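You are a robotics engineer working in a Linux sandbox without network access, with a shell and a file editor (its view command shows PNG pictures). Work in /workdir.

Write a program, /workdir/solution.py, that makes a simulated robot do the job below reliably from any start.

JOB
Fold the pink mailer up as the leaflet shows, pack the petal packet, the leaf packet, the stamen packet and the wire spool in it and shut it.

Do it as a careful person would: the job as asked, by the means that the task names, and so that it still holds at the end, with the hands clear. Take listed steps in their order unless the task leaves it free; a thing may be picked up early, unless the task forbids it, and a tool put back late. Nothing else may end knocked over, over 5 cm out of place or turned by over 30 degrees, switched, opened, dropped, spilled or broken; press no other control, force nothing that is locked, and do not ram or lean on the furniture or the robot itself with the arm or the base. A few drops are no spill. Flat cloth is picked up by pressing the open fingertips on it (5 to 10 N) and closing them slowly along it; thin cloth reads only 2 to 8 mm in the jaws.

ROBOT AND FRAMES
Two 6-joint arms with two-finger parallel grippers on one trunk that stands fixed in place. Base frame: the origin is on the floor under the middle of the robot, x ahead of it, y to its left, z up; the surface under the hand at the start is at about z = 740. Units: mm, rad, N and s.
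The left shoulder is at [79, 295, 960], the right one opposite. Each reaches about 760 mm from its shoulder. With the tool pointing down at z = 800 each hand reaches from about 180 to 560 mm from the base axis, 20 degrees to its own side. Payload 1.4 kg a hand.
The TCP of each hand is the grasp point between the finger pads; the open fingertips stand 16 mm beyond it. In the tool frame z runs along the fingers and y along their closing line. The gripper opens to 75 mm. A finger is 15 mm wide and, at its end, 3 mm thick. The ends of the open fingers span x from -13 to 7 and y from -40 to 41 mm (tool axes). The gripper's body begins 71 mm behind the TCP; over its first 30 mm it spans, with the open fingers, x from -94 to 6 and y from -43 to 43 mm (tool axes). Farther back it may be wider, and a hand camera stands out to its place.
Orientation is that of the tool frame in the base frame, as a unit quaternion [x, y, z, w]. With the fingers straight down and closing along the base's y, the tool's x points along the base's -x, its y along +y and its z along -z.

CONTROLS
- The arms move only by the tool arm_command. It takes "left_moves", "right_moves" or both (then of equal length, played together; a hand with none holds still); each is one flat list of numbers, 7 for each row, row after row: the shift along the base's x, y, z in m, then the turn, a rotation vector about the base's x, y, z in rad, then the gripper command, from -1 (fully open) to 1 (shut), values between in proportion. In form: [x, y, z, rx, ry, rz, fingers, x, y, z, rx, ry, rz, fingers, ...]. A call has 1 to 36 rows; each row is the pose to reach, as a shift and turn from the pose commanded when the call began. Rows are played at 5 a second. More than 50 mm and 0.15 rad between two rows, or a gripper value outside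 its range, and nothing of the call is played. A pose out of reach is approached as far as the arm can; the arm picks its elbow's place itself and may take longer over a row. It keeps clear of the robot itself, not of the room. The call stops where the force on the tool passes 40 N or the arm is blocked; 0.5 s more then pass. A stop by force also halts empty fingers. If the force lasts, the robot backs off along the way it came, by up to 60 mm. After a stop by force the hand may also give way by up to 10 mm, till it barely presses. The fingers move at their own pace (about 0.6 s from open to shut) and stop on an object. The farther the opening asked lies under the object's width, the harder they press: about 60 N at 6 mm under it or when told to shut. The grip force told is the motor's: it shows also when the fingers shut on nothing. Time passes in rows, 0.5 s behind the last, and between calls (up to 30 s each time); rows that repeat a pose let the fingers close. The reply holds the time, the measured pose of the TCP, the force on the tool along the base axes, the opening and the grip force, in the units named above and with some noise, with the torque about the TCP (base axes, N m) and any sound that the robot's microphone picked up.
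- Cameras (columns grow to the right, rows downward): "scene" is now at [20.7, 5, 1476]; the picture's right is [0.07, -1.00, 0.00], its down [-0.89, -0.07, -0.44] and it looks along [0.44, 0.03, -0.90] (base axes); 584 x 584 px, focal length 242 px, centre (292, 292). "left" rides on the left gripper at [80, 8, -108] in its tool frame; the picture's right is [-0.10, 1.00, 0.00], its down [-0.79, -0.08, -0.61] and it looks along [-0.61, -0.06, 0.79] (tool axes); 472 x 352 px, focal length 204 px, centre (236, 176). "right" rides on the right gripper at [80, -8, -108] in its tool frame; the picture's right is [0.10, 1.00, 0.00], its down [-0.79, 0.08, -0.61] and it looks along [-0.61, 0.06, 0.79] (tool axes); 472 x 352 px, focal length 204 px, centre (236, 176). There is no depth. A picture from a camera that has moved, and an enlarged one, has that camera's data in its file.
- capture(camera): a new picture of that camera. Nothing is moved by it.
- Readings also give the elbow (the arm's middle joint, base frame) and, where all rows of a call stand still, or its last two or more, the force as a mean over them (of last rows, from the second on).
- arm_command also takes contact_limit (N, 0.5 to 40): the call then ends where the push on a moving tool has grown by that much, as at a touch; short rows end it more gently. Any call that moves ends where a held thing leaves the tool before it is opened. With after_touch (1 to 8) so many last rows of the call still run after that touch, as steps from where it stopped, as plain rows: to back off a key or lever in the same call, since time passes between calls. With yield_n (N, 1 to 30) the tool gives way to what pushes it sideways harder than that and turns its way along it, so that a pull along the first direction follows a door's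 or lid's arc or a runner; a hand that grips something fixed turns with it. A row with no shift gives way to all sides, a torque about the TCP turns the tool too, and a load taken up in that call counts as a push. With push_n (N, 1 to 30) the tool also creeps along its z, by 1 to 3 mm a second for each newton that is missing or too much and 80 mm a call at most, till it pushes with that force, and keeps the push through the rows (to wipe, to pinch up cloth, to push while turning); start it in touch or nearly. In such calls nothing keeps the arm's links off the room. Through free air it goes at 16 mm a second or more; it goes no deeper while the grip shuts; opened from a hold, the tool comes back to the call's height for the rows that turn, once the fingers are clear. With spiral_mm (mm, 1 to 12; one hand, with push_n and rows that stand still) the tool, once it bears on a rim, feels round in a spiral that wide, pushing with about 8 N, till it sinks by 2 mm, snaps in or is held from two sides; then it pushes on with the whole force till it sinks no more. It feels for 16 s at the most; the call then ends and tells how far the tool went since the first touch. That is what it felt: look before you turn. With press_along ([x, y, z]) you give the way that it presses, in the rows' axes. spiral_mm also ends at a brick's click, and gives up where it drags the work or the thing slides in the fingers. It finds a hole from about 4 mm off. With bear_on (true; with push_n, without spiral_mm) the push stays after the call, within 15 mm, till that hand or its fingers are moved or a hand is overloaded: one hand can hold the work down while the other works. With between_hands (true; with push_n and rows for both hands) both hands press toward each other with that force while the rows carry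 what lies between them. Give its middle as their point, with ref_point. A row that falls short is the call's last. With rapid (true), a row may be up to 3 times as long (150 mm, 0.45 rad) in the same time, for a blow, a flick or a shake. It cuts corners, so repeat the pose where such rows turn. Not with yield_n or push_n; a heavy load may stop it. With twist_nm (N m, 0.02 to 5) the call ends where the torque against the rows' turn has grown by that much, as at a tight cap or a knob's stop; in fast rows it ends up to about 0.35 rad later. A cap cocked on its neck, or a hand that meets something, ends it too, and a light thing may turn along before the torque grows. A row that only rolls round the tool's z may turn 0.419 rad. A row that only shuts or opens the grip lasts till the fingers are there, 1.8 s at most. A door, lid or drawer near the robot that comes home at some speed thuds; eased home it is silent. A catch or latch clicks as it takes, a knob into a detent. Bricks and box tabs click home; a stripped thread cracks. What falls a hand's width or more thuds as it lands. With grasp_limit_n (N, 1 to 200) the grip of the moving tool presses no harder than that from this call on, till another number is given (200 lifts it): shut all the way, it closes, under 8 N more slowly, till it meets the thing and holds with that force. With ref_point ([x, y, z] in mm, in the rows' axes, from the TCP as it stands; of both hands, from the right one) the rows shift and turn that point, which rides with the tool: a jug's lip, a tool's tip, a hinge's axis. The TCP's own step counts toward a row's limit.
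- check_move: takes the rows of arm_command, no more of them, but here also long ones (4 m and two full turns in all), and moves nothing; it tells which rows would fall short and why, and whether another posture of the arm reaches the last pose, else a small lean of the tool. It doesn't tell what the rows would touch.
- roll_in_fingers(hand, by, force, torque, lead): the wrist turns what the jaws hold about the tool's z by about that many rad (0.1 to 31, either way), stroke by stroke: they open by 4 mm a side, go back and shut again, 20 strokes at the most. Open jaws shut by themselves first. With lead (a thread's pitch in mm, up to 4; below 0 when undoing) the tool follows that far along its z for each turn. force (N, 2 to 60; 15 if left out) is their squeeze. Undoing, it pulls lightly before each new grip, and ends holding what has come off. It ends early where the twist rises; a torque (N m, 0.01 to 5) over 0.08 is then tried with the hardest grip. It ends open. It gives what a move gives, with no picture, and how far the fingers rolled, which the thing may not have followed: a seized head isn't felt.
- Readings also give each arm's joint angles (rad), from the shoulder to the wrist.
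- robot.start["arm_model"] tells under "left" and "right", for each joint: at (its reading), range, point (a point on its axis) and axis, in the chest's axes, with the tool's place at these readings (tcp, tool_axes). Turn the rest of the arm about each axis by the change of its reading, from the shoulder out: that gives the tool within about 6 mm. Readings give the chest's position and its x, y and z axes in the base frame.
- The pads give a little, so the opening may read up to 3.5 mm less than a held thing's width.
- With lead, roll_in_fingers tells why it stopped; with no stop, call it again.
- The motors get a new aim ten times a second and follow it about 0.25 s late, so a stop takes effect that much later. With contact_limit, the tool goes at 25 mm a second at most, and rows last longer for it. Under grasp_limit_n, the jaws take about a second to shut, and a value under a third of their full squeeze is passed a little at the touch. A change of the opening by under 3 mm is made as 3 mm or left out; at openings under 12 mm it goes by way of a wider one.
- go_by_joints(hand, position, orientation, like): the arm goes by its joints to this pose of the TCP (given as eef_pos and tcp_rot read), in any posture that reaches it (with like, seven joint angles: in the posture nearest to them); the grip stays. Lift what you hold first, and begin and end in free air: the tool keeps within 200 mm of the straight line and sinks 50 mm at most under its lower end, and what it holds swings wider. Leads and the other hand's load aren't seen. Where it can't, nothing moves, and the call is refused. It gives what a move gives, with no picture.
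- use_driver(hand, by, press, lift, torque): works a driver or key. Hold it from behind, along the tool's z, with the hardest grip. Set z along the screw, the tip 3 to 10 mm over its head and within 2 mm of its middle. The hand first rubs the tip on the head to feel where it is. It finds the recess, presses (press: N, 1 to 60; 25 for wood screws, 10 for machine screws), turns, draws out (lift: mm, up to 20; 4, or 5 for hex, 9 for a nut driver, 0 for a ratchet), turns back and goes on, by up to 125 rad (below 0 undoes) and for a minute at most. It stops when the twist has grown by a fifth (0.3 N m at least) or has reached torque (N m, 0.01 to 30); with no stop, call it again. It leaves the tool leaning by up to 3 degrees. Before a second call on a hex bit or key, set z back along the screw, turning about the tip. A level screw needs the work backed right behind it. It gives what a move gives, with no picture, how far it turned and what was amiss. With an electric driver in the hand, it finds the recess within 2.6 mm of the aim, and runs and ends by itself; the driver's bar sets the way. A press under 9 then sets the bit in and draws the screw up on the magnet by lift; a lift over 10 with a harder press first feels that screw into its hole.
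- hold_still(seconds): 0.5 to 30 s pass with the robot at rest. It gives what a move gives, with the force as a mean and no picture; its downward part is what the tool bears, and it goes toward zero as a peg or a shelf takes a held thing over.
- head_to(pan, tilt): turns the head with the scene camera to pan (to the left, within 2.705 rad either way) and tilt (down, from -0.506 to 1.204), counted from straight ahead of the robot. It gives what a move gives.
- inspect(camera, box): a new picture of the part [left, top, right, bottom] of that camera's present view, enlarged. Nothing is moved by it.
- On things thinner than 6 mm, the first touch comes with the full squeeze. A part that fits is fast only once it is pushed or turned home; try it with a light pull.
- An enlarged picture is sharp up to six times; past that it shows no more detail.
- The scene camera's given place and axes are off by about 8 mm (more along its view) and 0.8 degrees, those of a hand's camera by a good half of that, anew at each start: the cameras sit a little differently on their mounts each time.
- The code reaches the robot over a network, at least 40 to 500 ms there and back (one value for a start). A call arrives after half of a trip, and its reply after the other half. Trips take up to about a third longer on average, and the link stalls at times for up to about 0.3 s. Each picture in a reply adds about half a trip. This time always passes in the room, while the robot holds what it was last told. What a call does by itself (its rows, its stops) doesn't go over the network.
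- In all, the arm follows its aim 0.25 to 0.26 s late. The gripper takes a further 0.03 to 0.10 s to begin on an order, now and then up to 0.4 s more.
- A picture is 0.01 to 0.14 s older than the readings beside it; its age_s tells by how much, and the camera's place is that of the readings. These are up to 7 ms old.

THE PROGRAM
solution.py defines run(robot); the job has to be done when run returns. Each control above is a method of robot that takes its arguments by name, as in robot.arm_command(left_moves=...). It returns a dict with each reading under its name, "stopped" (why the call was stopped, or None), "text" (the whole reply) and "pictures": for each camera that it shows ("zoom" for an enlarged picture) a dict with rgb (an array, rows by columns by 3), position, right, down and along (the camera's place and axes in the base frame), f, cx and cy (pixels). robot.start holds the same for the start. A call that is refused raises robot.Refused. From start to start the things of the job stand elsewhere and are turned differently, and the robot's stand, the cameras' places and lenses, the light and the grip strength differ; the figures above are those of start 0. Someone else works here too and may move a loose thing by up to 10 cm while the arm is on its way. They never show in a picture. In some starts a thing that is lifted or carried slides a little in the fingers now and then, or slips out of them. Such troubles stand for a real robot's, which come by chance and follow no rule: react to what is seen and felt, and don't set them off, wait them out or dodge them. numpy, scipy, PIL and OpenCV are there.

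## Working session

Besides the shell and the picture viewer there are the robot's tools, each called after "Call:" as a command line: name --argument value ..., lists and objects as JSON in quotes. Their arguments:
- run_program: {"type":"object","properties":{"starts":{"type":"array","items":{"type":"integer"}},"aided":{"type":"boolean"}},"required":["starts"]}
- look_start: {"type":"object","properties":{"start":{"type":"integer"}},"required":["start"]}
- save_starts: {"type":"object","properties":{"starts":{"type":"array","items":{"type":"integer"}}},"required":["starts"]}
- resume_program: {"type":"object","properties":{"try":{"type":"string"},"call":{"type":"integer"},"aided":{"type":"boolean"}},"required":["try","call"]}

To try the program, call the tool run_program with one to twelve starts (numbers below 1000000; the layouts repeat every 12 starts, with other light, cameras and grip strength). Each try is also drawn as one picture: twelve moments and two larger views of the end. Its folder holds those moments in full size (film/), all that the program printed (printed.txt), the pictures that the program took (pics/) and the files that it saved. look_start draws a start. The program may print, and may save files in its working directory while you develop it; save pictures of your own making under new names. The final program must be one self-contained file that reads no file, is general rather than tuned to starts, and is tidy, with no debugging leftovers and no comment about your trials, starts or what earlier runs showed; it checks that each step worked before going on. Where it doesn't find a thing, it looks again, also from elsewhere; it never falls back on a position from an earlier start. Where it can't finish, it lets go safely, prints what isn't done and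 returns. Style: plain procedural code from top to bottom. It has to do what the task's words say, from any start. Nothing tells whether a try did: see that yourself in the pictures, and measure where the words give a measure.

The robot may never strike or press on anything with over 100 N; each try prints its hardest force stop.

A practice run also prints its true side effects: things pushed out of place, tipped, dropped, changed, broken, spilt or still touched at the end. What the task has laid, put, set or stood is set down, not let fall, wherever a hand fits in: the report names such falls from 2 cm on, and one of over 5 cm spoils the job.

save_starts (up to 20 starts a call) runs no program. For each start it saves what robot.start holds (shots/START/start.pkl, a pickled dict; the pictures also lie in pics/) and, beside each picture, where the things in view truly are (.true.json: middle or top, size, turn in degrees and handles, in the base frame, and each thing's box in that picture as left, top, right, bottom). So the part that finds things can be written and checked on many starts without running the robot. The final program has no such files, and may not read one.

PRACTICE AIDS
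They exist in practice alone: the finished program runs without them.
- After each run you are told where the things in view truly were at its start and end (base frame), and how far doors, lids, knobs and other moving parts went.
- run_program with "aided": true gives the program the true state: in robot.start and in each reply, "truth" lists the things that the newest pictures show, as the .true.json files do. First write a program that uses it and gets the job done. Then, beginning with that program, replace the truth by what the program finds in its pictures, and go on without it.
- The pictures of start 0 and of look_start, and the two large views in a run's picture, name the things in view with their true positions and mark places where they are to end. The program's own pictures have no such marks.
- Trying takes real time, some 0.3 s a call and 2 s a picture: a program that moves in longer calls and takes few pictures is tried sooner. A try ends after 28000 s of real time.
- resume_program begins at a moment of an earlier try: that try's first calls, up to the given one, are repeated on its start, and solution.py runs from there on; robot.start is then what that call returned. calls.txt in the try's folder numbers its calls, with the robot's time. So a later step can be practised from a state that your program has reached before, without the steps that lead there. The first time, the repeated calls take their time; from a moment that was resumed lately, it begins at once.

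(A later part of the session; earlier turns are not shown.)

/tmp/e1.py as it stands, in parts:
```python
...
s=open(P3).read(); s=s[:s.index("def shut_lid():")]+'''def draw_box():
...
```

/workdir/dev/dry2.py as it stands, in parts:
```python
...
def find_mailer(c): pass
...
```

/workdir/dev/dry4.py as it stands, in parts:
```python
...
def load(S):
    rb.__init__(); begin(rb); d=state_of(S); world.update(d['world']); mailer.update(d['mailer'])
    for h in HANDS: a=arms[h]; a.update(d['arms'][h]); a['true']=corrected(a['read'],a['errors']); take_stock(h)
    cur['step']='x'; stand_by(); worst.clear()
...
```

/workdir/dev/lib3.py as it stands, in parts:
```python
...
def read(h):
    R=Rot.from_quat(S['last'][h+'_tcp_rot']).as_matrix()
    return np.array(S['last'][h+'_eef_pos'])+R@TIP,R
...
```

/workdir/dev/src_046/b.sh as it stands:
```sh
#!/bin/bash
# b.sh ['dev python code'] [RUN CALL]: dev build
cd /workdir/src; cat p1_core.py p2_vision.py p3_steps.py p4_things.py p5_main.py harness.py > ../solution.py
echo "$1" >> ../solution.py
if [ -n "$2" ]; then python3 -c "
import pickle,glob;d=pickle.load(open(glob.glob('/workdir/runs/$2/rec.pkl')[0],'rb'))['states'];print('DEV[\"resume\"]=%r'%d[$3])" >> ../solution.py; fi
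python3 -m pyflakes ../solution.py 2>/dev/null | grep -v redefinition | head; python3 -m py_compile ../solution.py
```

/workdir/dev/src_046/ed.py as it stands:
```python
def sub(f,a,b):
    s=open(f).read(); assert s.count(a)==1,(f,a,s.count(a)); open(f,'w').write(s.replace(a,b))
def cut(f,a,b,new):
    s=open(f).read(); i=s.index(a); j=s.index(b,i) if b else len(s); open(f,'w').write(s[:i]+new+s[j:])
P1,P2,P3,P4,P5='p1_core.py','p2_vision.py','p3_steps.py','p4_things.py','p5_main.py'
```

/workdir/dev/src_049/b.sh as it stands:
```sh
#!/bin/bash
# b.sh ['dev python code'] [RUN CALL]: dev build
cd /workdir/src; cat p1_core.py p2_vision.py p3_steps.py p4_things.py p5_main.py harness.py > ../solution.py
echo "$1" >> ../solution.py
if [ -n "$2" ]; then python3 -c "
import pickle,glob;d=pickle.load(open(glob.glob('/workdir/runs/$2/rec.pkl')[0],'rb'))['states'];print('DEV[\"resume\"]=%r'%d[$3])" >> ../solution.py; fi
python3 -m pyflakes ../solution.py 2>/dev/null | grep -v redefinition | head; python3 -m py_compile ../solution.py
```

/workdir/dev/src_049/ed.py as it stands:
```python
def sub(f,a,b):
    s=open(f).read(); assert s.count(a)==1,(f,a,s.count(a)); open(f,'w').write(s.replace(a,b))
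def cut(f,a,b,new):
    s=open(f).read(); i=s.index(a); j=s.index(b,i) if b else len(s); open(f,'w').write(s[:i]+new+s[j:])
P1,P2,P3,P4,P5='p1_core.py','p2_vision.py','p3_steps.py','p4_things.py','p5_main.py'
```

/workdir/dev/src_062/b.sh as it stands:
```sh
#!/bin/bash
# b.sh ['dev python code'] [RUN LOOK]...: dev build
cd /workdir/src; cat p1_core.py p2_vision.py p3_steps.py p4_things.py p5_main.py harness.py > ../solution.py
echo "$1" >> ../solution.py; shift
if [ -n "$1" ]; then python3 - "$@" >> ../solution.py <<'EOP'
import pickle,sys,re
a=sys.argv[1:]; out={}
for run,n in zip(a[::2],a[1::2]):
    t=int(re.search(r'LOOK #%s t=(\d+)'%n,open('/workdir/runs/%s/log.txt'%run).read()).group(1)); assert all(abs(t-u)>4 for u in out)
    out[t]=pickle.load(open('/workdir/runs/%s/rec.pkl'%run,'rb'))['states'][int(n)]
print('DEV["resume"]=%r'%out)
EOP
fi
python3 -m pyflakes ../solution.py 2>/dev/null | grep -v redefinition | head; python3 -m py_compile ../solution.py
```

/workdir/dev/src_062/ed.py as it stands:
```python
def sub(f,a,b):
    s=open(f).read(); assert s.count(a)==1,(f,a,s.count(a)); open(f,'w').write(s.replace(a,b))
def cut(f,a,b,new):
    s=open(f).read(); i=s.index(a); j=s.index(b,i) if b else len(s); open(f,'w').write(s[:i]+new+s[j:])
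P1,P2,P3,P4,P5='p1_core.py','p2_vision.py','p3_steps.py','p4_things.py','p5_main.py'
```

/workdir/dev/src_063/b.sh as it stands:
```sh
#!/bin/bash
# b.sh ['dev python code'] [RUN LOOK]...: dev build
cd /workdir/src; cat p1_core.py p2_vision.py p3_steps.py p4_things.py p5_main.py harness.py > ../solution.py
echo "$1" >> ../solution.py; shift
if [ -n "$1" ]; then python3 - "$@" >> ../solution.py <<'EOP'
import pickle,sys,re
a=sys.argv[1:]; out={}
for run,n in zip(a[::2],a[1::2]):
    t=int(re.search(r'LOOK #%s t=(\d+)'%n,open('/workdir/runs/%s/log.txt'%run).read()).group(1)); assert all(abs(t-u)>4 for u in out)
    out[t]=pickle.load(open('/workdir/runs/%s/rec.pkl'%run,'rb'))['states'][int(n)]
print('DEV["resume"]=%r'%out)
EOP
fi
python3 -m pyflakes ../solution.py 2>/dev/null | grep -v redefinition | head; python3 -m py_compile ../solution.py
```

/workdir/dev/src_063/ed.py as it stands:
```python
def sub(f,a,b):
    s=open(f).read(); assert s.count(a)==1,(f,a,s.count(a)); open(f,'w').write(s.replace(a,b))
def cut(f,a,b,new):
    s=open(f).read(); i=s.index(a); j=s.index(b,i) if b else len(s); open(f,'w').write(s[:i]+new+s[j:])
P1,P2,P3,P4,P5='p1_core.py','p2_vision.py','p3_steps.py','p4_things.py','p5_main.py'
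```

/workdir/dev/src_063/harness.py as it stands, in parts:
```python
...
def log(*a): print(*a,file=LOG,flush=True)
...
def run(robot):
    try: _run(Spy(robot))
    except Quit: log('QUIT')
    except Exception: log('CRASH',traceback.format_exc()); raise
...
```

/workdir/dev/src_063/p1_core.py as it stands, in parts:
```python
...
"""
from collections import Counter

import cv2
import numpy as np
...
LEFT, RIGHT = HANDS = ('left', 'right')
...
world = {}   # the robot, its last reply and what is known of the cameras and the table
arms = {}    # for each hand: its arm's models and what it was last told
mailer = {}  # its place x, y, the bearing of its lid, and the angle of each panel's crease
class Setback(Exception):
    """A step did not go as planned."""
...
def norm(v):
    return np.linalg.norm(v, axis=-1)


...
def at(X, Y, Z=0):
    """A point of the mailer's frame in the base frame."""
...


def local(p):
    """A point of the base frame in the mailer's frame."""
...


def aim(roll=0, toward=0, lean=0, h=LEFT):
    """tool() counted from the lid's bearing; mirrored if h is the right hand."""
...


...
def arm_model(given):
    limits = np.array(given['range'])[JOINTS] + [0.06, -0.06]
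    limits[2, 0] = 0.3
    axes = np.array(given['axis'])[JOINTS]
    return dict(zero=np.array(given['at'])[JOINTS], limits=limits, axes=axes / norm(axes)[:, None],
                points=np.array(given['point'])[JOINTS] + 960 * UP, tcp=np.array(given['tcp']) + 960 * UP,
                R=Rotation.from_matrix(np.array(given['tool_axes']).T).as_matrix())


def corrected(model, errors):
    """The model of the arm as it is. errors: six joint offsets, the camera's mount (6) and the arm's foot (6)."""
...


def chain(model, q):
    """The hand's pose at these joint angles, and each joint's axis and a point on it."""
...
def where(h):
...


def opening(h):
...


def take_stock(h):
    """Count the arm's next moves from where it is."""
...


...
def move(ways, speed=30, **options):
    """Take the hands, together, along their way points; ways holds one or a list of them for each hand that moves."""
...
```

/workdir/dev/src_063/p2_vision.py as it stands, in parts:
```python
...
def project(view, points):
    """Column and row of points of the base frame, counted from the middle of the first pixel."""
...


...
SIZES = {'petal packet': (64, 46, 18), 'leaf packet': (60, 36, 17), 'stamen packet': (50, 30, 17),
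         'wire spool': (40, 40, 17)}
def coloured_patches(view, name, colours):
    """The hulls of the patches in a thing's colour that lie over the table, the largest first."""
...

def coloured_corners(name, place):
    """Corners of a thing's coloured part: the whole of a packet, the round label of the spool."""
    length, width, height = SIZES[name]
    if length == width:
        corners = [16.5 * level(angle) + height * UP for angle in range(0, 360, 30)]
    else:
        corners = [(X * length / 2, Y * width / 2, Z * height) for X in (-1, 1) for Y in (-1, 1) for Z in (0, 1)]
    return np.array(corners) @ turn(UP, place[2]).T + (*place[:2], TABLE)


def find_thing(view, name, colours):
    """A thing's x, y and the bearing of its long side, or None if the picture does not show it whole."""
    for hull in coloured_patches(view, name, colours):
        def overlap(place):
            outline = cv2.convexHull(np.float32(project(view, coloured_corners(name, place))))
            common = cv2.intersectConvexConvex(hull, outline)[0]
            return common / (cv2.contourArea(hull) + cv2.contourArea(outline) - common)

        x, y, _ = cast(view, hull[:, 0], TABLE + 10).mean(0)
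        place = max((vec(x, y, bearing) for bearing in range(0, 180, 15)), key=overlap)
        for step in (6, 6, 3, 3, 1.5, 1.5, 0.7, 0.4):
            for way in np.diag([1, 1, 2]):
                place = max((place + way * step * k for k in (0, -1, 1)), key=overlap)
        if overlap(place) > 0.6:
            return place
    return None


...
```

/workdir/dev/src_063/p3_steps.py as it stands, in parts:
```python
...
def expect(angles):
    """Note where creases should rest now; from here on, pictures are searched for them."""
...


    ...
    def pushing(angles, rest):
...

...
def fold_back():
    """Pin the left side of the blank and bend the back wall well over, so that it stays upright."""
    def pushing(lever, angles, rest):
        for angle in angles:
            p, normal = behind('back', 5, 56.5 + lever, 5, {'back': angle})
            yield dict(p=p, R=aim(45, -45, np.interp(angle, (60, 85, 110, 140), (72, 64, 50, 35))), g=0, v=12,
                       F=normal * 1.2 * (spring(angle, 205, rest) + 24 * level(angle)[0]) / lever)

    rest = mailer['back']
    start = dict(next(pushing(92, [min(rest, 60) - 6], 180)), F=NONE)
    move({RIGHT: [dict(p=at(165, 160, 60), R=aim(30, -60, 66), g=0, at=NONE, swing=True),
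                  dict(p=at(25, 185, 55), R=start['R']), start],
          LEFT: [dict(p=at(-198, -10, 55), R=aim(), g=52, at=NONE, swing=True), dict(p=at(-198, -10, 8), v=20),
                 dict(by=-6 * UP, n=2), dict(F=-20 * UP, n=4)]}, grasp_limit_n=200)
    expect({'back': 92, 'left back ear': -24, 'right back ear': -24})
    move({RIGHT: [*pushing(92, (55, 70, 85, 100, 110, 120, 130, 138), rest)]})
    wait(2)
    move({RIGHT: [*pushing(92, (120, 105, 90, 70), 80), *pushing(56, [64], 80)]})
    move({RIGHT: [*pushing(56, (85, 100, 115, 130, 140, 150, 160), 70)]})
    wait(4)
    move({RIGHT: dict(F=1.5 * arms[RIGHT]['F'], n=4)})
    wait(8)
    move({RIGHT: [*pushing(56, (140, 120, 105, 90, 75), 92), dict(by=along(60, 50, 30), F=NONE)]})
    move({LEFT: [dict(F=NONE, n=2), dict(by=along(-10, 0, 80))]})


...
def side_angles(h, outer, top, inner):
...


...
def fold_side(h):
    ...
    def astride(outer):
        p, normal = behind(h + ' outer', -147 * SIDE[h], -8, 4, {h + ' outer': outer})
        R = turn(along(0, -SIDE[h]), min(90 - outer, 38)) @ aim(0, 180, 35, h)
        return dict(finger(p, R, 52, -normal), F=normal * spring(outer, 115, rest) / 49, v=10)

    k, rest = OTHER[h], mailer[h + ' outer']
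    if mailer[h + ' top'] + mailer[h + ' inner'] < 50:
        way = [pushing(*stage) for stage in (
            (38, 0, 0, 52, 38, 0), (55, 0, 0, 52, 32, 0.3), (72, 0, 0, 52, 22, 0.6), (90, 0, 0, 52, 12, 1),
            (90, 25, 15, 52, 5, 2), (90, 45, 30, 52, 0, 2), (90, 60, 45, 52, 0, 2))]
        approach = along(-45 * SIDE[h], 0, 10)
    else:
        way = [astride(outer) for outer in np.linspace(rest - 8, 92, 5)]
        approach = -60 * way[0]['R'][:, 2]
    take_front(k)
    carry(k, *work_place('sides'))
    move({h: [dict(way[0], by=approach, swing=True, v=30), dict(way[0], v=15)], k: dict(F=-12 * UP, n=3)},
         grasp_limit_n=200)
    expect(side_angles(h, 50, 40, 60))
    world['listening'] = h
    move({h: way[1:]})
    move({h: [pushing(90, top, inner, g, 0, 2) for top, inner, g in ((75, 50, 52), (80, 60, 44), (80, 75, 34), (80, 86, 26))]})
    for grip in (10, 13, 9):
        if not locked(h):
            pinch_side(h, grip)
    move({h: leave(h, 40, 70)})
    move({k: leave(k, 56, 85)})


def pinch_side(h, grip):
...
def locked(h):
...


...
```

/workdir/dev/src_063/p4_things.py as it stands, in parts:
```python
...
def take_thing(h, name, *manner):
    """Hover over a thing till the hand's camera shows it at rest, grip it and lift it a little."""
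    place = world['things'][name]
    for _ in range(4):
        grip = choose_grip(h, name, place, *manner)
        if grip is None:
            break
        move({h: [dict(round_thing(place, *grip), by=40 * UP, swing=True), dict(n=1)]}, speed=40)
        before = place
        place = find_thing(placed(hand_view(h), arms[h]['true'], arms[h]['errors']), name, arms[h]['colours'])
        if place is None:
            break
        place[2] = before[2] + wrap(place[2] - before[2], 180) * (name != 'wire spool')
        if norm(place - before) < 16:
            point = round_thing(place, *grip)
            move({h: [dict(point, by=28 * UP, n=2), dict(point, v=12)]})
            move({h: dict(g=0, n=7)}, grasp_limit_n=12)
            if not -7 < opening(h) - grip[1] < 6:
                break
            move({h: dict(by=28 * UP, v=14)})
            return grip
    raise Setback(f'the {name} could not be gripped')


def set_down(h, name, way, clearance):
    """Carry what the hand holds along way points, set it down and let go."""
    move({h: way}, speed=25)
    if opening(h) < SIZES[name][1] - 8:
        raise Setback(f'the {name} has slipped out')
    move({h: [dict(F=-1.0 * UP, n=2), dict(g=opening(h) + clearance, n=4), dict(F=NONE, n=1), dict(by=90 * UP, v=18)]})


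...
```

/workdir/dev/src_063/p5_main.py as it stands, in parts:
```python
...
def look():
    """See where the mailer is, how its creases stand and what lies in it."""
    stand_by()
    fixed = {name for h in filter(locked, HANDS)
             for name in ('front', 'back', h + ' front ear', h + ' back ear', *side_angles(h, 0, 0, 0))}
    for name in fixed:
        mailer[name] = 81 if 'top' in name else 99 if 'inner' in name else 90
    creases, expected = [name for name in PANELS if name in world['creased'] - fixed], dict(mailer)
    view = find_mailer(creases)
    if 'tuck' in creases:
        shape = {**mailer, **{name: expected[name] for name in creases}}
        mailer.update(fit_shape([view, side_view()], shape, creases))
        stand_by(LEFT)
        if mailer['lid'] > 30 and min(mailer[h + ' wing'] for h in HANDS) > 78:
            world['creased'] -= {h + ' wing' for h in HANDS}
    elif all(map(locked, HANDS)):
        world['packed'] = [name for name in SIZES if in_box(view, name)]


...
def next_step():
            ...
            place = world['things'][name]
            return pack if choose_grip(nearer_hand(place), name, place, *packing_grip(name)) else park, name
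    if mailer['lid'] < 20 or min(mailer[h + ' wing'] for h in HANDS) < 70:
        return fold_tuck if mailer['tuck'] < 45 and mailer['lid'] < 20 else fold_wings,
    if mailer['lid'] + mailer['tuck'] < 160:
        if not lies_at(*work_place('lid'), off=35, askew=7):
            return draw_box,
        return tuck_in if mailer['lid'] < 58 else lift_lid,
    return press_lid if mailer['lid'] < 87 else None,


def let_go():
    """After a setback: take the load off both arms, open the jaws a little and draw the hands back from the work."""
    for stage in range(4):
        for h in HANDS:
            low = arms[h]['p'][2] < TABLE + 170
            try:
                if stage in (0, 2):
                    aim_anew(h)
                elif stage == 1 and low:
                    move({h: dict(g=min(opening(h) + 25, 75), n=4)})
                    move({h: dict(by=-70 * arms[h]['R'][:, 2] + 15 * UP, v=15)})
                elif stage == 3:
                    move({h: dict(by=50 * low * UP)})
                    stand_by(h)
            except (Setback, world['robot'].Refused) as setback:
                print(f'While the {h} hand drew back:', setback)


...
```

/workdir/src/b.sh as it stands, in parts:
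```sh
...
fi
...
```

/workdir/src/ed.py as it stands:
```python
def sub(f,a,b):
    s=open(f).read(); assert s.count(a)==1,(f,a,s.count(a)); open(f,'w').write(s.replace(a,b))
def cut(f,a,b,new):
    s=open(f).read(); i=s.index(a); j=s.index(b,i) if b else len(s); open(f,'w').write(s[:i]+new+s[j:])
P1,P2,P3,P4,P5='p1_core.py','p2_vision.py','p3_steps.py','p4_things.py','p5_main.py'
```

```bash
cd /workdir; sed -n '/STEP fold_side right/,/STEP raise_side left/p' runs/066_start37/log.txt | grep -vE 'take_panel|carry' | cut -c1-170 | head -50; echo;  sed -n '/STEP fold_side left/,/STEP pack/p' runs/066_start46/log.txt | grep -E 'pinch_side:(3|8|12)|STEP|LOOK|fold_side:2[78]' | cut -c1-170 | head -40
```

```text
STEP fold_side right
  #254 fold_side:23 r(210,-16,52) e(1,-2,-1) g50.4 f3 l(-36,-57,28) e(3,3,3) g2.0 f18 | 
  #255 fold_side:27 r(72,-11,66) e(-0,3,6) g50.6 f7 | Rfe=89 RO=87 RS=84 RI=12
  #256 fold_side:28 r(80,1,64) e(-10,9,41) g26.2 f30 | RO=90 RS=89 RI=8 x=417 y=2 b=3
  #257 pinch_side:3 r(85,5,64) e(-10,13,37) g0.0 f13 ff45 | Rbe=90 RS=91 RI=1
  #258 pinch_side:7 r(84,4,64) e(-11,12,37) g14.0 f11 ff0 | RO=86 RS=94
  #259 pinch_side:8 r(86,5,64) e(-9,13,37) g0.0 f12 ff7 | RO=90 RS=92
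  #260 pinch_side:11 r(83,9,67) e(-12,17,40) g0.0 f25 ff6 | RS=95 RI=7
  #261 pinch_side:11 r(85,8,63) e(-10,16,36) g0.0 f29 ff7 | RS=98
  #262 pinch_side:11 r(85,9,65) e(-10,17,38) g0.0 f33 ff6 | 
  #263 pinch_side:12 r(82,6,64) e(-13,14,37) g18.0 f12 ff0 | RO=86 RI=0
  #264 pinch_side:3 r(86,7,63) e(-9,15,36) g0.0 f11 ff3 | Rfe=91 Rbe=98 RO=90 RS=96
  #265 pinch_side:7 r(83,7,64) e(-12,15,37) g14.0 f10 ff0 | Rfe=89 Rbe=89 RO=86
  #266 pinch_side:8 r(86,7,64) e(-9,15,37) g0.0 f10 ff7 | RO=90
  #267 pinch_side:11 r(83,12,67) e(-12,20,40) g0.0 f26 ff7 | RS=99
  #268 pinch_side:11 r(85,11,64) e(-10,19,37) g0.0 f29 ff8 | 
  #269 pinch_side:11 r(84,11,65) e(-11,19,38) g0.0 f32 ff7 | 
  #270 pinch_side:12 r(78,8,64) e(-17,16,37) g18.0 f12 ff0 | 
  #271 pinch_side:3 r(85,8,63) e(-10,16,36) g0.0 f9 ff10 | Rbe=93
  #272 pinch_side:7 r(82,11,64) e(-13,19,37) g14.0 f9 ff0 | Rbe=89 RO=86 RS=95 RI=3
  #273 pinch_side:8 r(83,11,63) e(-12,19,36) g0.0 f9 ff8 | RO=90 RS=98
  #274 pinch_side:11 r(80,15,68) e(-15,23,41) g0.0 f24 ff9 | RS=100 RI=5
  #275 pinch_side:11 r(83,13,64) e(-12,21,37) g0.0 f27 ff8 | 
  #276 pinch_side:11 r(83,15,65) e(-12,23,38) g0.0 f30 ff8 | RI=7
  #277 pinch_side:12 r(76,12,64) e(-19,20,37) g17.8 f7 ff0 | RS=98 RI=3
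  #278 fold_side:32 r(96,-36,89) e(1,4,1) g39.8 f4 | Rfe=86 RO=65 RS=81
  #279 fold_side:33 l(-88,-63,95) e(-0,-1,-0) g55.8 f3 | F=81
LOOK #281 t=688 F=83 K=85 lid=1 Lfe=92 Lbe=89 RO=52 RS=61 RI=-1 Rfe=85 Rbe=86 RW=-10 x=417 y=4 b=2 u0.000 | ERR  
STEP right_lid right
  #288 right_lid:11 r(109,71,126) e(1,0,-1) g2.2 f3 l(-36,-59,27) e(1,4,2) g2.2 f14 | RW=-26 lid=-6 K=88
  #289 right_lid:14 r(111,68,126) e(2,-1,-2) g2.2 f6 l(-36,-58,27) e(1,5,2) g2.2 f12 | RW=-12 lid=-3 K=86
  #290 right_lid:15 r(169,87,167) e(-0,1,-2) g50.2 f3 | 
  #293 right_lid:17 l(-88,-59,95) e(0,-0,-0) g56.4 f3 | lid=-1 F=81
LOOK #295 t=733 F=82 K=85 Lfe=90 Lbe=88 RO=52 RS=61 RI=-1 Rfe=86 Rbe=87 RW=-12 x=406 y=-2 b=-1 u0.000 | ERR  
STEP fold_side right
  #300 fold_side:23 r(112,-16,51) e(-3,0,3) g50.2 f6 l(-36,-57,28) e(3,3,3) g2.0 f18 | RO=67 RS=95 RI=5
  #301 fold_side:27 r(73,-9,56) e(-2,7,6) g50.2 f6 | Rfe=90 Rbe=90 RO=90 RS=90 RI=13
  #302 fold_side:28 r(87,-5,27) e(-3,3,4) g25.8 f5 | RS=98 RI=62
  #303 pinch_side:3 r(93,-5,28) e(-2,3,1) g8.6 f5 ff40 | RS=73 RI=108
  #304 pinch_side:7 r(93,-5,28) e(-2,3,1) g13.6 f0 ff0 | RS=80 RI=100
  NOTE 305 ['heard: click, click']
  #305 pinch_side:8 r(93,-5,28) e(-2,3,1) g9.0 f1 ff22 | 
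  #306 pinch_side:12 r(93,-5,27) e(-2,3,0) g18.0 f1 ff0 | 
  #307 fold_side:32 r(97,-40,87) e(2,0,-2) g40.0 f4 | 
  #308 fold_side:33 l(-88,-63,95) e(-0,0,-0) g56.2 f2 | 
LOOK #310 t=778 F=90 K=90 lid=-4 Lfe=90 Lbe=88 LW=-2 RO=90 RS=81 RI=99 Rfe=90 Rbe=90 RW=-15 x=411 u0.000 | ERR K+6 
STEP raise_side left

STEP fold_side left
  #354 fold_side:27 l(-75,-7,64) e(-1,4,4) g51.9 f6 | LO=86 LS=86 Lfe=89 LI=12
  #355 fold_side:28 l(-86,0,58) e(3,8,35) g26.2 f29 | LS=95 LI=9 x=411 b=-1
  #356 pinch_side:3 l(-89,4,61) e(6,12,34) g0.0 f16 ff46 | LO=90 LI=1
  #358 pinch_side:8 l(-88,5,61) e(7,13,34) g0.0 f14 ff31 | LO=90 LS=97
  #362 pinch_side:12 l(-85,5,62) e(10,13,35) g18.0 f13 ff0 | LO=84 LS=97
  #363 pinch_side:3 l(-88,6,61) e(7,14,34) g0.0 f13 ff5 | LO=90 LS=99 Lfe=92 LI=-1 Lbe=92
  #365 pinch_side:8 l(-87,7,61) e(8,15,34) g0.0 f14 ff10 | LO=90 LS=99
  #369 pinch_side:12 l(-84,7,62) e(11,15,35) g18.0 f13 ff0 | LO=85
  #370 pinch_side:3 l(-86,9,61) e(9,17,34) g0.0 f13 ff5 | LO=90
  #372 pinch_side:8 l(-86,9,61) e(9,17,34) g0.0 f12 ff34 | LO=90
  #376 pinch_side:12 l(-78,10,62) e(17,18,35) g18.0 f12 ff0 | LI=1
LOOK #380 t=902 F=90 K=90 lid=-1 LO=54 LS=78 LI=108 Lfe=89 Lbe=92 LW=-2 RO=90 RS=81 RI=99 Rfe=90 Rbe=90 RW=-12 x=411 y=-1 b=-1 u0.003 | ERR LS+19 LI+107 
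STEP fold_side left
  #386 fold_side:27 l(-70,3,55) e(3,8,5) g51.9 f5 | LO=90 LS=96 Lfe=90
  #387 fold_side:28 l(-86,-3,28) e(4,5,5) g26.4 f5 | LS=100 LI=59
  #388 pinch_side:3 l(-92,-3,29) e(3,5,2) g8.8 f5 ff35 | LS=69 LI=111
  #390 pinch_side:8 l(-91,-4,30) e(4,4,3) g12.8 f0 ff6 | 
  #391 pinch_side:12 l(-89,-4,31) e(6,4,4) g17.8 f2 ff1 | LI=94
  #392 pinch_side:3 l(-92,-5,28) e(3,3,1) g8.8 f6 ff38 | LS=70 LI=110
  #394 pinch_side:8 l(-93,-6,28) e(2,2,1) g8.8 f1 ff21 | 
  #398 pinch_side:12 l(-92,-7,28) e(3,1,1) g17.8 f1 ff0 | 
  #399 pinch_side:3 l(-93,-8,24) e(2,-0,-3) g8.8 f4 ff39 | LS=74 LI=106
  #401 pinch_side:8 l(-93,-7,27) e(2,1,-0) g8.8 f0 ff31 | 
  #405 pinch_side:12 l(-95,-8,26) e(0,0,-1) g17.8 f3 ff0 | LS=78
LOOK #409 t=975 F=90 K=90 lid=-1 LO=90 LS=72 LI=105 Lfe=89 Lbe=92 LW=-2 RO=90 RS=81 RI=99 Rfe=90 Rbe=90 RW=-12 x=406 b=1 u0.000 | ERR LS-6 LI+4 y+2 
STEP press_side left
LOOK #414 t=988 F=90 K=90 LO=90 LS=81 LI=99 Lfe=90 Lbe=90 LW=-2 RO=90 RS=81 RI=99 Rfe=90 Rbe=90 RW=-11 x=406 y=1 b=1 u0.000 | ERR y+3 
STEP pack petal packet
```

```bash
cd /workdir; grep -h STRETCH runs/06[26]_start*/log.txt | grep -v let_go | awk '{s=""; for(i=3;i<=NF;i++) if($i~/STRETCH/) s=s" "$i; print $2,s}' | sort | uniq -c | sort -k2; cat dev/dry2.py | head -70; cat dev/dry3.py
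```

```text
      6 fold_back:10  STRETCH0.3
      1 fold_back:10  STRETCH0.4
      1 fold_back:10  STRETCH0.6
      4 fold_back:10  STRETCH0.7
      1 fold_back:23  STRETCH0.3
      1 fold_back:23  STRETCH0.4
      3 fold_back:23  STRETCH0.5
      2 fold_back:23  STRETCH0.6
      5 fold_back:23  STRETCH0.7
      1 fold_tuck:11  STRETCH0.3
      1 fold_tuck:11  STRETCH0.7
      1 fold_tuck:8  STRETCH0.3
      1 fold_tuck:8  STRETCH0.6
      1 fold_tuck:9  STRETCH0.3
      1 fold_tuck:9  STRETCH0.6
      1 fold_wings:21  STRETCH0.6
      1 fold_wings:21  STRETCH0.7
      1 set_down:2  STRETCH0.6
      1 set_down:2  STRETCH0.7
      1 set_down:5  STRETCH0.6
      2 set_down:5  STRETCH0.7
      2 slide_blank:6  STRETCH0.7
      1 take_thing:15  STRETCH0.5
      2 take_thing:15  STRETCH0.6
      2 take_thing:15  STRETCH0.7
      3 take_thing:16  STRETCH0.7
      2 take_thing:19  STRETCH0.6
      1 take_thing:19  STRETCH0.7
      1 take_thing:7  STRETCH0.4
      4 take_thing:7  STRETCH0.7
# dry2.py START [steps to check...]: dry run without pictures; reports clearances of free-air rows
import sys,pickle,json
import numpy as np
for f in('p1_core','p2_vision','p3_steps','p4_things','p5_main'): exec(compile(open('/workdir/src/%s.py'%f).read(),f,'exec'))
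exec(open('/workdir/dev/geo2.py').read())
S0=int(sys.argv[1]); CHECK=sys.argv[2:]; EDGE=[210,210,210,215,260,220,310,295,195,200,210,210][S0]
t=json.load(open('/workdir/shots/%d/pics/000_scene.true.json'%S0)); TR={x['name']:x for x in (t if isinstance(t,list) else t.get('things',t))}
TH={n:vec(*TR[n]['centre'][:2],TR[n]['yaw']) for n in SIZES}
class Fake:
    Refused=KeyboardInterrupt
    def __init__(s): s.start=pickle.load(open('/workdir/shots/0/start.pkl','rb')); s.r={k:v for k,v in s.start.items() if k!='pictures'}; s.r['text']=''; s.t=0; s.n=0
    def arm_command(s,**kw): s.n+=1; return s.r
    def hold_still(s,seconds): s.t+=seconds; return s.r
    def go_by_joints(s,**k): return s.r
rb=Fake(); worst={}; cur={}
def names():
    f=sys._getframe(2); out=[]
    while f: out.append((f.f_code.co_name,f.f_lineno-f.f_code.co_firstlineno)); f=f.f_back
    return [n for n in out if n[0] not in('move','play')]
_lay=lay_rows
def lay_rows(h,pts,speed):
    keep=dict(arms[h]); out=[]
    for w in pts:
        rs=_lay(h,[w,dict(n=1)] if w is not pts[-1] else [w],speed); rs=rs if w is pts[-1] else rs[:-1]
        for r in rs:
            r['free']=bool(w.get('swing')); p,R=pose(arms[h]['true'],r['q']); e=norm(p-r['p']),np.degrees(norm(to_rotvec(R@r['R'].T)))
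            if e[0]>2 or e[1]>4 and not(r['free'] and r is not rs[-1]): k=h[0]+' UNREACH %s:%d'%names()[0]; worst[k]=max(worst.get(k,(0,)),(round(sum(e)),round(e[0]),pts.index(w) if 0 else [x is w for x in pts].index(True)))
        arms[h].update(rs[-1]); out+=rs
    arms[h].update(keep); return out
_play=play
def play(steps,options):
    nm=names()[0]; tag='%s:%d'%nm; rb.t+=len(steps)*.2+.8
    if cur.get('step') in CHECK or 'all' in CHECK:
      for i,st in enumerate(steps):
        cl={}
        for h in HANDS:
            r=st.get(h,arms[h]); p,R=pose(arms[h]['true'],r['q']); P=hand_cloud(h,*r['told'],r['g'])[1][::3]; cl[h]=np.vstack([P,arm_cloud(arms[h]['read'],r['motors'],16)])
            if h not in st: continue
            d=norm(np.maximum(abs(P)-(160,450,850),0)).min(); note={'plate':d} if d<25 else {}
            if r.get('free') or nm[0] in('set_down','take_thing',*CHECK[1:]) or nm==('take_panel',2) : note.update(clear(h,p,R,r['g'],mailer,lim=12 if r.get('free') else 3,q=r['q']))
            for k,v in note.items(): k='%s %s %s'%(tag,h[0],k); worst[k]=min(worst.get(k,99),round(v))
        d=cKDTree(cl[LEFT]).query(cl[RIGHT],distance_upper_bound=60)[0].min()
        if d<35:
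            j=cKDTree(cl[LEFT]).query(cl[RIGHT])[0].argmin(); worst[tag+' hands']=min(worst.get(tag+' hands',(99,)),(round(d),*[int(x) for x in local(cl[RIGHT][j])]))
    world['clicks'][world['listening']]+=2*(nm[0]=='press_side'); rb.r['right_finger_force']=9
    for h,r in steps[-1].items():
        a=arms[h]; pu,w=torques(a['read'],r['q'],r['F'],r['at']); q=r['q']-FLEX*(w-pu)+BACKLASH*r['way']; p,R=pose(a['read'],q); g=r['g']
        if g==0: g={'get_under_front':66,'take_thing':cur.get('w',0),'set_down':cur.get('w',0)}.get(nm[0],2)
        rb.r.update({h+'_joint angles':list(np.insert(q,2,0)),h+'_eef_pos':p-R@TIP,h+'_tcp_rot':Rotation.from_matrix(R).as_quat(),h+'_opening':g})
    _play(steps,options)
def calibrate():
    m=TR['pink mailer']; mailer.update({n:0 for n in PANELS if n!='floor'},x=m['centre'][0],y=m['centre'][1],bearing=wrap(m['yaw']+90)); world.update(calibrated=True,edge=EDGE,packed=[]); stand_by()
    for h in HANDS: arms[h]['colours']=0
def find_mailer(c): pass
def in_box(v,n): return n not in TH
def find_things(): world['things']=dict(TH)
def on_table(p): return np.array([EDGE<x and -650<y<520 for x,y in p])
hand_view=lambda h:0; placed=lambda *a:0
def find_thing(v,n,c): return TH[n].copy()
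_cg=choose_grip
def choose_grip(*a):
    r=_cg(*a)
    if r: cur.update(w=r[1],grip=(r[1],r[0],r[2]))
    return r
def perform(step):
    n=cur['step']=step[0].__name__; t0=time.time(); step[0](*step[1:]); note=''
    if n=='fold_ears': mailer['back']=86
    if n=='fold_side': mailer[step[1]+' outer']=90
    if n=='pack': del TH[step[1]]
    if n=='park':
# dry3.py 'code' [starts]: dry run of code with the calibrations of run 049
import sys,base64,zlib
code=sys.argv[1]; STARTS=[int(a) for a in sys.argv[2:]] or range(12,24); sys.argv=['x','0','all']
src=open('/workdir/dev/dry2.py').read().replace("if __name__=='__main__': run(rb)","")
exec(src)
def state_of(s,i=-1,run='049'):
    d=pickle.load(open('/workdir/runs/%s_start%d/rec.pkl'%(run,s),'rb'))['states']; return pickle.loads(zlib.decompress(base64.b85decode(d[sorted(d)[i]])))
_p2=play
def play(steps,options):
    for st in steps:
        for h,r in st.items():
            if r['q'][2]<.8: k='%s:%d %s j3'%(*names()[0],h[0]); worst[k]=min(worst.get(k,9),round(r['q'][2],2))
    _p2(steps,options)
def report(*a): print(*a,worst); worst.clear()
BOX=dict(front=90,back=90,lid=42,tuck=63,x=535,y=0,bearing=0)
for h in HANDS: BOX.update({h+' outer':90,h+' top':81,h+' inner':99,h+' front ear':90,h+' back ear':90,h+' wing':88})
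for S in STARTS:
    rb.__init__(); begin(rb); d=state_of(S); world.update(d['world']); mailer.update(d['mailer'])
    for h in HANDS: a=arms[h]; a.update(d['arms'][h]); a['true']=corrected(a['read'],a['errors']); take_stock(h)
    cur['step']='x'; stand_by(); worst.clear()
    try: exec(code)
    except Setback as e: report(S,'SETBACK',e)
```

```bash
cd /workdir/src; python3 - <<'EOF'
from ed import *
sub(P1,"    limits[2, 0] = 0.3\n","    limits[2, 0] = 0.55  # a straighter elbow may flip over\n")
# fold_back: lean the pinning hand
sub(P3,"LEFT: [dict(p=at(-198, -10, 55), R=aim(), g=52,","LEFT: [dict(p=at(-198, -10, 55), R=aim(0, 180, 7), g=52,")
# fold_side
sub(P3,"""            (38, 0, 0, 52, 38, 0), (55, 0, 0, 52, 32, 0.3), (72, 0, 0, 52, 22, 0.6), (90, 0, 0, 52, 12, 1),
            (90, 25, 15, 52, 5, 2), (90, 45, 30, 52, 0, 2), (90, 60, 45, 52, 0, 2))]""",
"""            (38, 0, 0, 52, 38, 0), (55, 0, 0, 52, 32, 0.3), (72, 0, 0, 56, 22, 0.6), (90, 0, 0, 62, 12, 1),
            (90, 25, 15, 62, 5, 2), (90, 45, 30, 62, 0, 2), (90, 60, 45, 62, 0, 2))]""")
sub(P3,"""    move({h: [pushing(90, top, inner, g, 0, 2) for top, inner, g in ((75, 50, 52), (80, 60, 44), (80, 75, 34), (80, 86, 26))]})
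    for grip in (10, 13, 9):
        if not locked(h):
""","""    move({h: [pushing(90, top, inner, g, 0, 2)
              for top, inner, g in ((75, 50, 56), (80, 60, 45), (80, 75, 34), (80, 86, 26))]})
    down = local(where(h)[0])[2] < 42
    if not down:
        expect(side_angles(h, 52, 60, 5))
    for grip in (10, 13, 9):
        if down and not locked(h):
""")
# let_go
sub(P5,'''    """After a setback: take the load off both arms, open the jaws a little and draw the hands back from the work."""
    for stage in range(4):
        for h in HANDS:
''','''    """After a setback: take the load off both arms, open the jaws a little and draw the hands back from the work.
    A hand that holds the card goes last."""
    for stage in range(4):
        for h in sorted(HANDS, key=lambda h: 0.8 < opening(h) < 5):
''')
sub(P5,"return press_lid if mailer['lid'] < 87 else None,","return press_lid if mailer['lid'] < 87 - 2 * world['tries']['press_lid',] else None,")
EOF
cd /workdir; python3 - <<'EOF'
import pickle,numpy as np
exec(open('src/p1_core.py').read())
st=pickle.load(open('shots/0/start.pkl','rb'))
m=arm_model(st['arm_model']['left'])
for j3 in np.arange(0,1.01,.1):
    q=m['zero'].copy(); q[2]=j3; p,R,a,pts=chain(m,q); d=pts[3]-pts[1]; d-=a[1]*(d@a[1]); print('%.1f %.1f'%(j3,norm(d)),end=' | ')
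print(np.array(st['arm_model']['left']['range']))
EOF
sed -n 70,90p dev/dry2.py
```

```text
0.0 512.5 | 0.1 515.0 | 0.2 516.2 | 0.3 516.0 | 0.4 514.6 | 0.5 511.9 | 0.6 507.9 | 0.7 502.7 | 0.8 496.2 | 0.9 488.5 | 1.0 479.5 | [[-2.58309  3.01942]
 [-1.53589  2.05949]
 [ 0.       0.     ]
 [ 0.03491  3.05433]
 [-1.53589  1.53589]
 [ 0.03491  3.10669]
 [-2.05949  2.05949]]
    if n=='park':
        a=arms[nearer_hand(TH[step[1]])]; TH[step[1]]=vec(*a['p'][:2],np.degrees(np.arctan2(-a['R'][0,1],a['R'][1,1]))-cur['grip'][1]); note=(np.round(cur['grip']),TH[step[1]].round())
    stand_by(); print(n,*[a for a in step[1:] if isinstance(a,str)],'t=%.0f n=%d'%(rb.t,rb.n),*note,worst or ''); worst.clear()
import time
_next=next_step
def next_step():
    step=_next()
    if step[0] is None: return step
    def f(*a): perform(step)
    f.__name__=step[0].__name__
    return (f,*step[1:])
def side_view(): return 0
def fit_shape(v,s,c): return s
if __name__=='__main__': run(rb)
```

```bash
cd /workdir/src; python3 - <<'EOF'
from ed import *
sub(P2,'''def coloured_corners(name, place):
    """Corners of a thing's coloured part: the whole of a packet, the round label of the spool."""
    length, width, height = SIZES[name]
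''','''def coloured_corners(size, place):
    """Corners of a thing's coloured part: the whole of a packet, the round label of the spool."""
    length, width, height = size
''')
sub(P2,'''    """A thing's x, y and the bearing of its long side, or None if the picture does not show it whole."""
    for hull in coloured_patches(view, name, colours):
        def overlap(place):
            outline = cv2.convexHull(np.float32(project(view, coloured_corners(name, place))))
''','''    """A thing's x, y and the bearing of its long side, or None if the picture does not show it whole.
    A packet may also stand on its edge."""
    length, width, height = SIZES[name]
    sizes = [(length, width, height)] + [(length, height, width)] * (length > width)
    for size, hull in product(sizes, coloured_patches(view, name, colours)):
        def overlap(place):
            outline = cv2.convexHull(np.float32(project(view, coloured_corners(size, place))))
''')
sub(P1,"from collections import Counter\n","from collections import Counter\nfrom itertools import product\n")
sub(P4,"            if not -7 < opening(h) - grip[1] < 6:\n","            if min(abs(opening(h) + 1 - span) for span in (grip[1], SIZES[name][2])) > 6:\n")
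sub(P4,"    if opening(h) < SIZES[name][1] - 8:\n","    if opening(h) < 10:\n")
sub(P5,'''    view = find_mailer(creases)
''','''    view = find_mailer(creases)
    if world['tries']['fold_ears', RIGHT] and min(mailer['front'], mailer['back']) < 25:
        raise Setback('the mailer does not stand as it should')
''')
EOF
cd /workdir; grep -n coloured_corners dev/*.py src/*.py | head; cat > dev/dry5.py <<'EOF'
# dry5.py RUN START: whole dry run with that run's calibration; lists reach misses
import sys,base64,zlib,pickle
RUN,S=sys.argv[1],int(sys.argv[2]); sys.argv=['x',str(S%12)]
exec(open('/workdir/dev/dry2.py').read().replace("if __name__=='__main__': run(rb)",""))
d=pickle.load(open('/workdir/runs/%s_start%d/rec.pkl'%(RUN,S),'rb'))['states']; D=pickle.loads(zlib.decompress(base64.b85decode(d[sorted(d)[0]])))
_c=calibrate
def calibrate():
    for h in HANDS: a=arms[h]; a.update(D['arms'][h]); a['true']=corrected(a['read'],a['errors']); take_stock(h)
    _c()
run(rb)
EOF
nproc; (for s in 24 26 27 28 29 30 31 32 33 34 35; do echo 062 $s; done; for s in 36 37 38 39 40 41 42 43 44 45 46 47; do echo 066 $s; done) | timeout 560 xargs -P 4 -L1 sh -c 'OMP_NUM_THREADS=1 python3 dev/dry5.py $0 $1 > /tmp/dry_$1.txt 2>&1'; for s in $(seq 24 47); do [ -f /tmp/dry_$s.txt ] && echo "$s: $(grep -oE "'[lr] UNREACH[^)]*\)|Setback.*|Not done.*|Error.*" /tmp/dry_$s.txt | sed 's/UNREACH //' | tr '\n' ' ' | cut -c1-420)"; done
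```

```text
dev/sol_046_dev.py:637:def coloured_corners(name, place):
dev/sol_046_dev.py:651:            outline = cv2.convexHull(np.float32(project(view, coloured_corners(name, place))))
src/p2_vision.py:277:def coloured_corners(size, place):
src/p2_vision.py:294:            outline = cv2.convexHull(np.float32(project(view, coloured_corners(size, place))))
2
24: 'l take_panel:2': (9, 1, 0) 'r take_panel:2': (5, 0, 0) 
26: 'l take_panel:2': (5, 0, 0) 'r take_panel:2': (6, 0, 0) 
27: 'l take_panel:2': (7, 0, 0) 
28: 'l take_panel:2': (7, 0, 0) 'r take_panel:2': (5, 0, 0) 
29: 'l take_panel:2': (10, 1, 0) 'l fold_tuck:8': (6, 0, 0) 
30: 'l take_panel:2': (9, 1, 0) 'r take_panel:2': (6, 0, 0) 
31: 'l take_panel:2': (9, 1, 0) 
32: 'l take_panel:2': (9, 1, 0) 'r take_panel:2': (6, 0, 0) 
33: 'l take_panel:2': (10, 1, 0) 'l take_panel:3': (5, 0, 0) 'l carry:2': (4, 0, 0) 'l fold_tuck:8': (5, 0, 0) 
34: 'l take_panel:2': (5, 0, 0) 'r take_panel:2': (5, 0, 0) 
35: 'l take_panel:2': (7, 0, 0) 
36: 'l take_panel:2': (8, 0, 0) 
37: 'l take_panel:2': (12, 1, 0) 'l take_panel:3': (6, 0, 0) 'l carry:2': (6, 0, 0) 'r take_panel:2': (5, 0, 0) 
38: 'l take_panel:2': (7, 0, 0) 'r take_panel:2': (5, 0, 0) 
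39: 'l take_panel:2': (8, 0, 0) 
40: 'l take_panel:2': (7, 0, 0) 'r take_panel:2': (6, 0, 0) 
41: 'l take_panel:2': (10, 1, 0) 'l take_panel:3': (4, 0, 0) 'l fold_tuck:8': (8, 0, 0) 'l fold_tuck:9': (5, 0, 0) 
42: 'l take_panel:2': (9, 1, 0) 'r take_panel:2': (7, 0, 0) 
43: 'l take_panel:2': (8, 0, 0) 
44: 'l take_panel:2': (8, 0, 0) 'r take_panel:2': (7, 0, 0) 
45: 'l take_panel:2': (11, 1, 0) 'l take_panel:3': (5, 0, 0) 'l carry:2': (5, 0, 0) 'r take_panel:2': (4, 0, 0) 
46: 'l take_panel:2': (4, 0, 0) 'r take_panel:2': (6, 0, 0) 
47: 'l take_panel:2': (6, 0, 0) 
```

```bash
cd /workdir; src/b.sh ""; rm -rf dev/src_067; cp -r src dev/src_067; cat > dev/s.sh <<'EOF'
#!/bin/bash
# s.sh RUN: steps and setbacks of each start
for d in /workdir/runs/$1_start*; do echo "== ${d##*start}: $(grep STEP $d/log.txt | awk '{printf "%s%s ", $2, ($3=="left"?"L":($3=="right"?"R":""))}' | sed 's/slide_blank/sl/g; s/raise_/r_/g; s/fold_/f_/g; s/calibrate/cal/g; s/pack pack pack pack/4pack/; s/r_front f_front r_back f_back f_earsR f_earsL r_sideR right_lidR f_sideR/STD/')"; grep -B1 SETBACK $d/log.txt | grep -v '^--' | paste - - | sed 's/; the commanded.*//; s/(the readings.*//' | cut -c1-200 | head -${2:-4}; done
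EOF
chmod +x dev/s.sh
```

```text
(no output)
```

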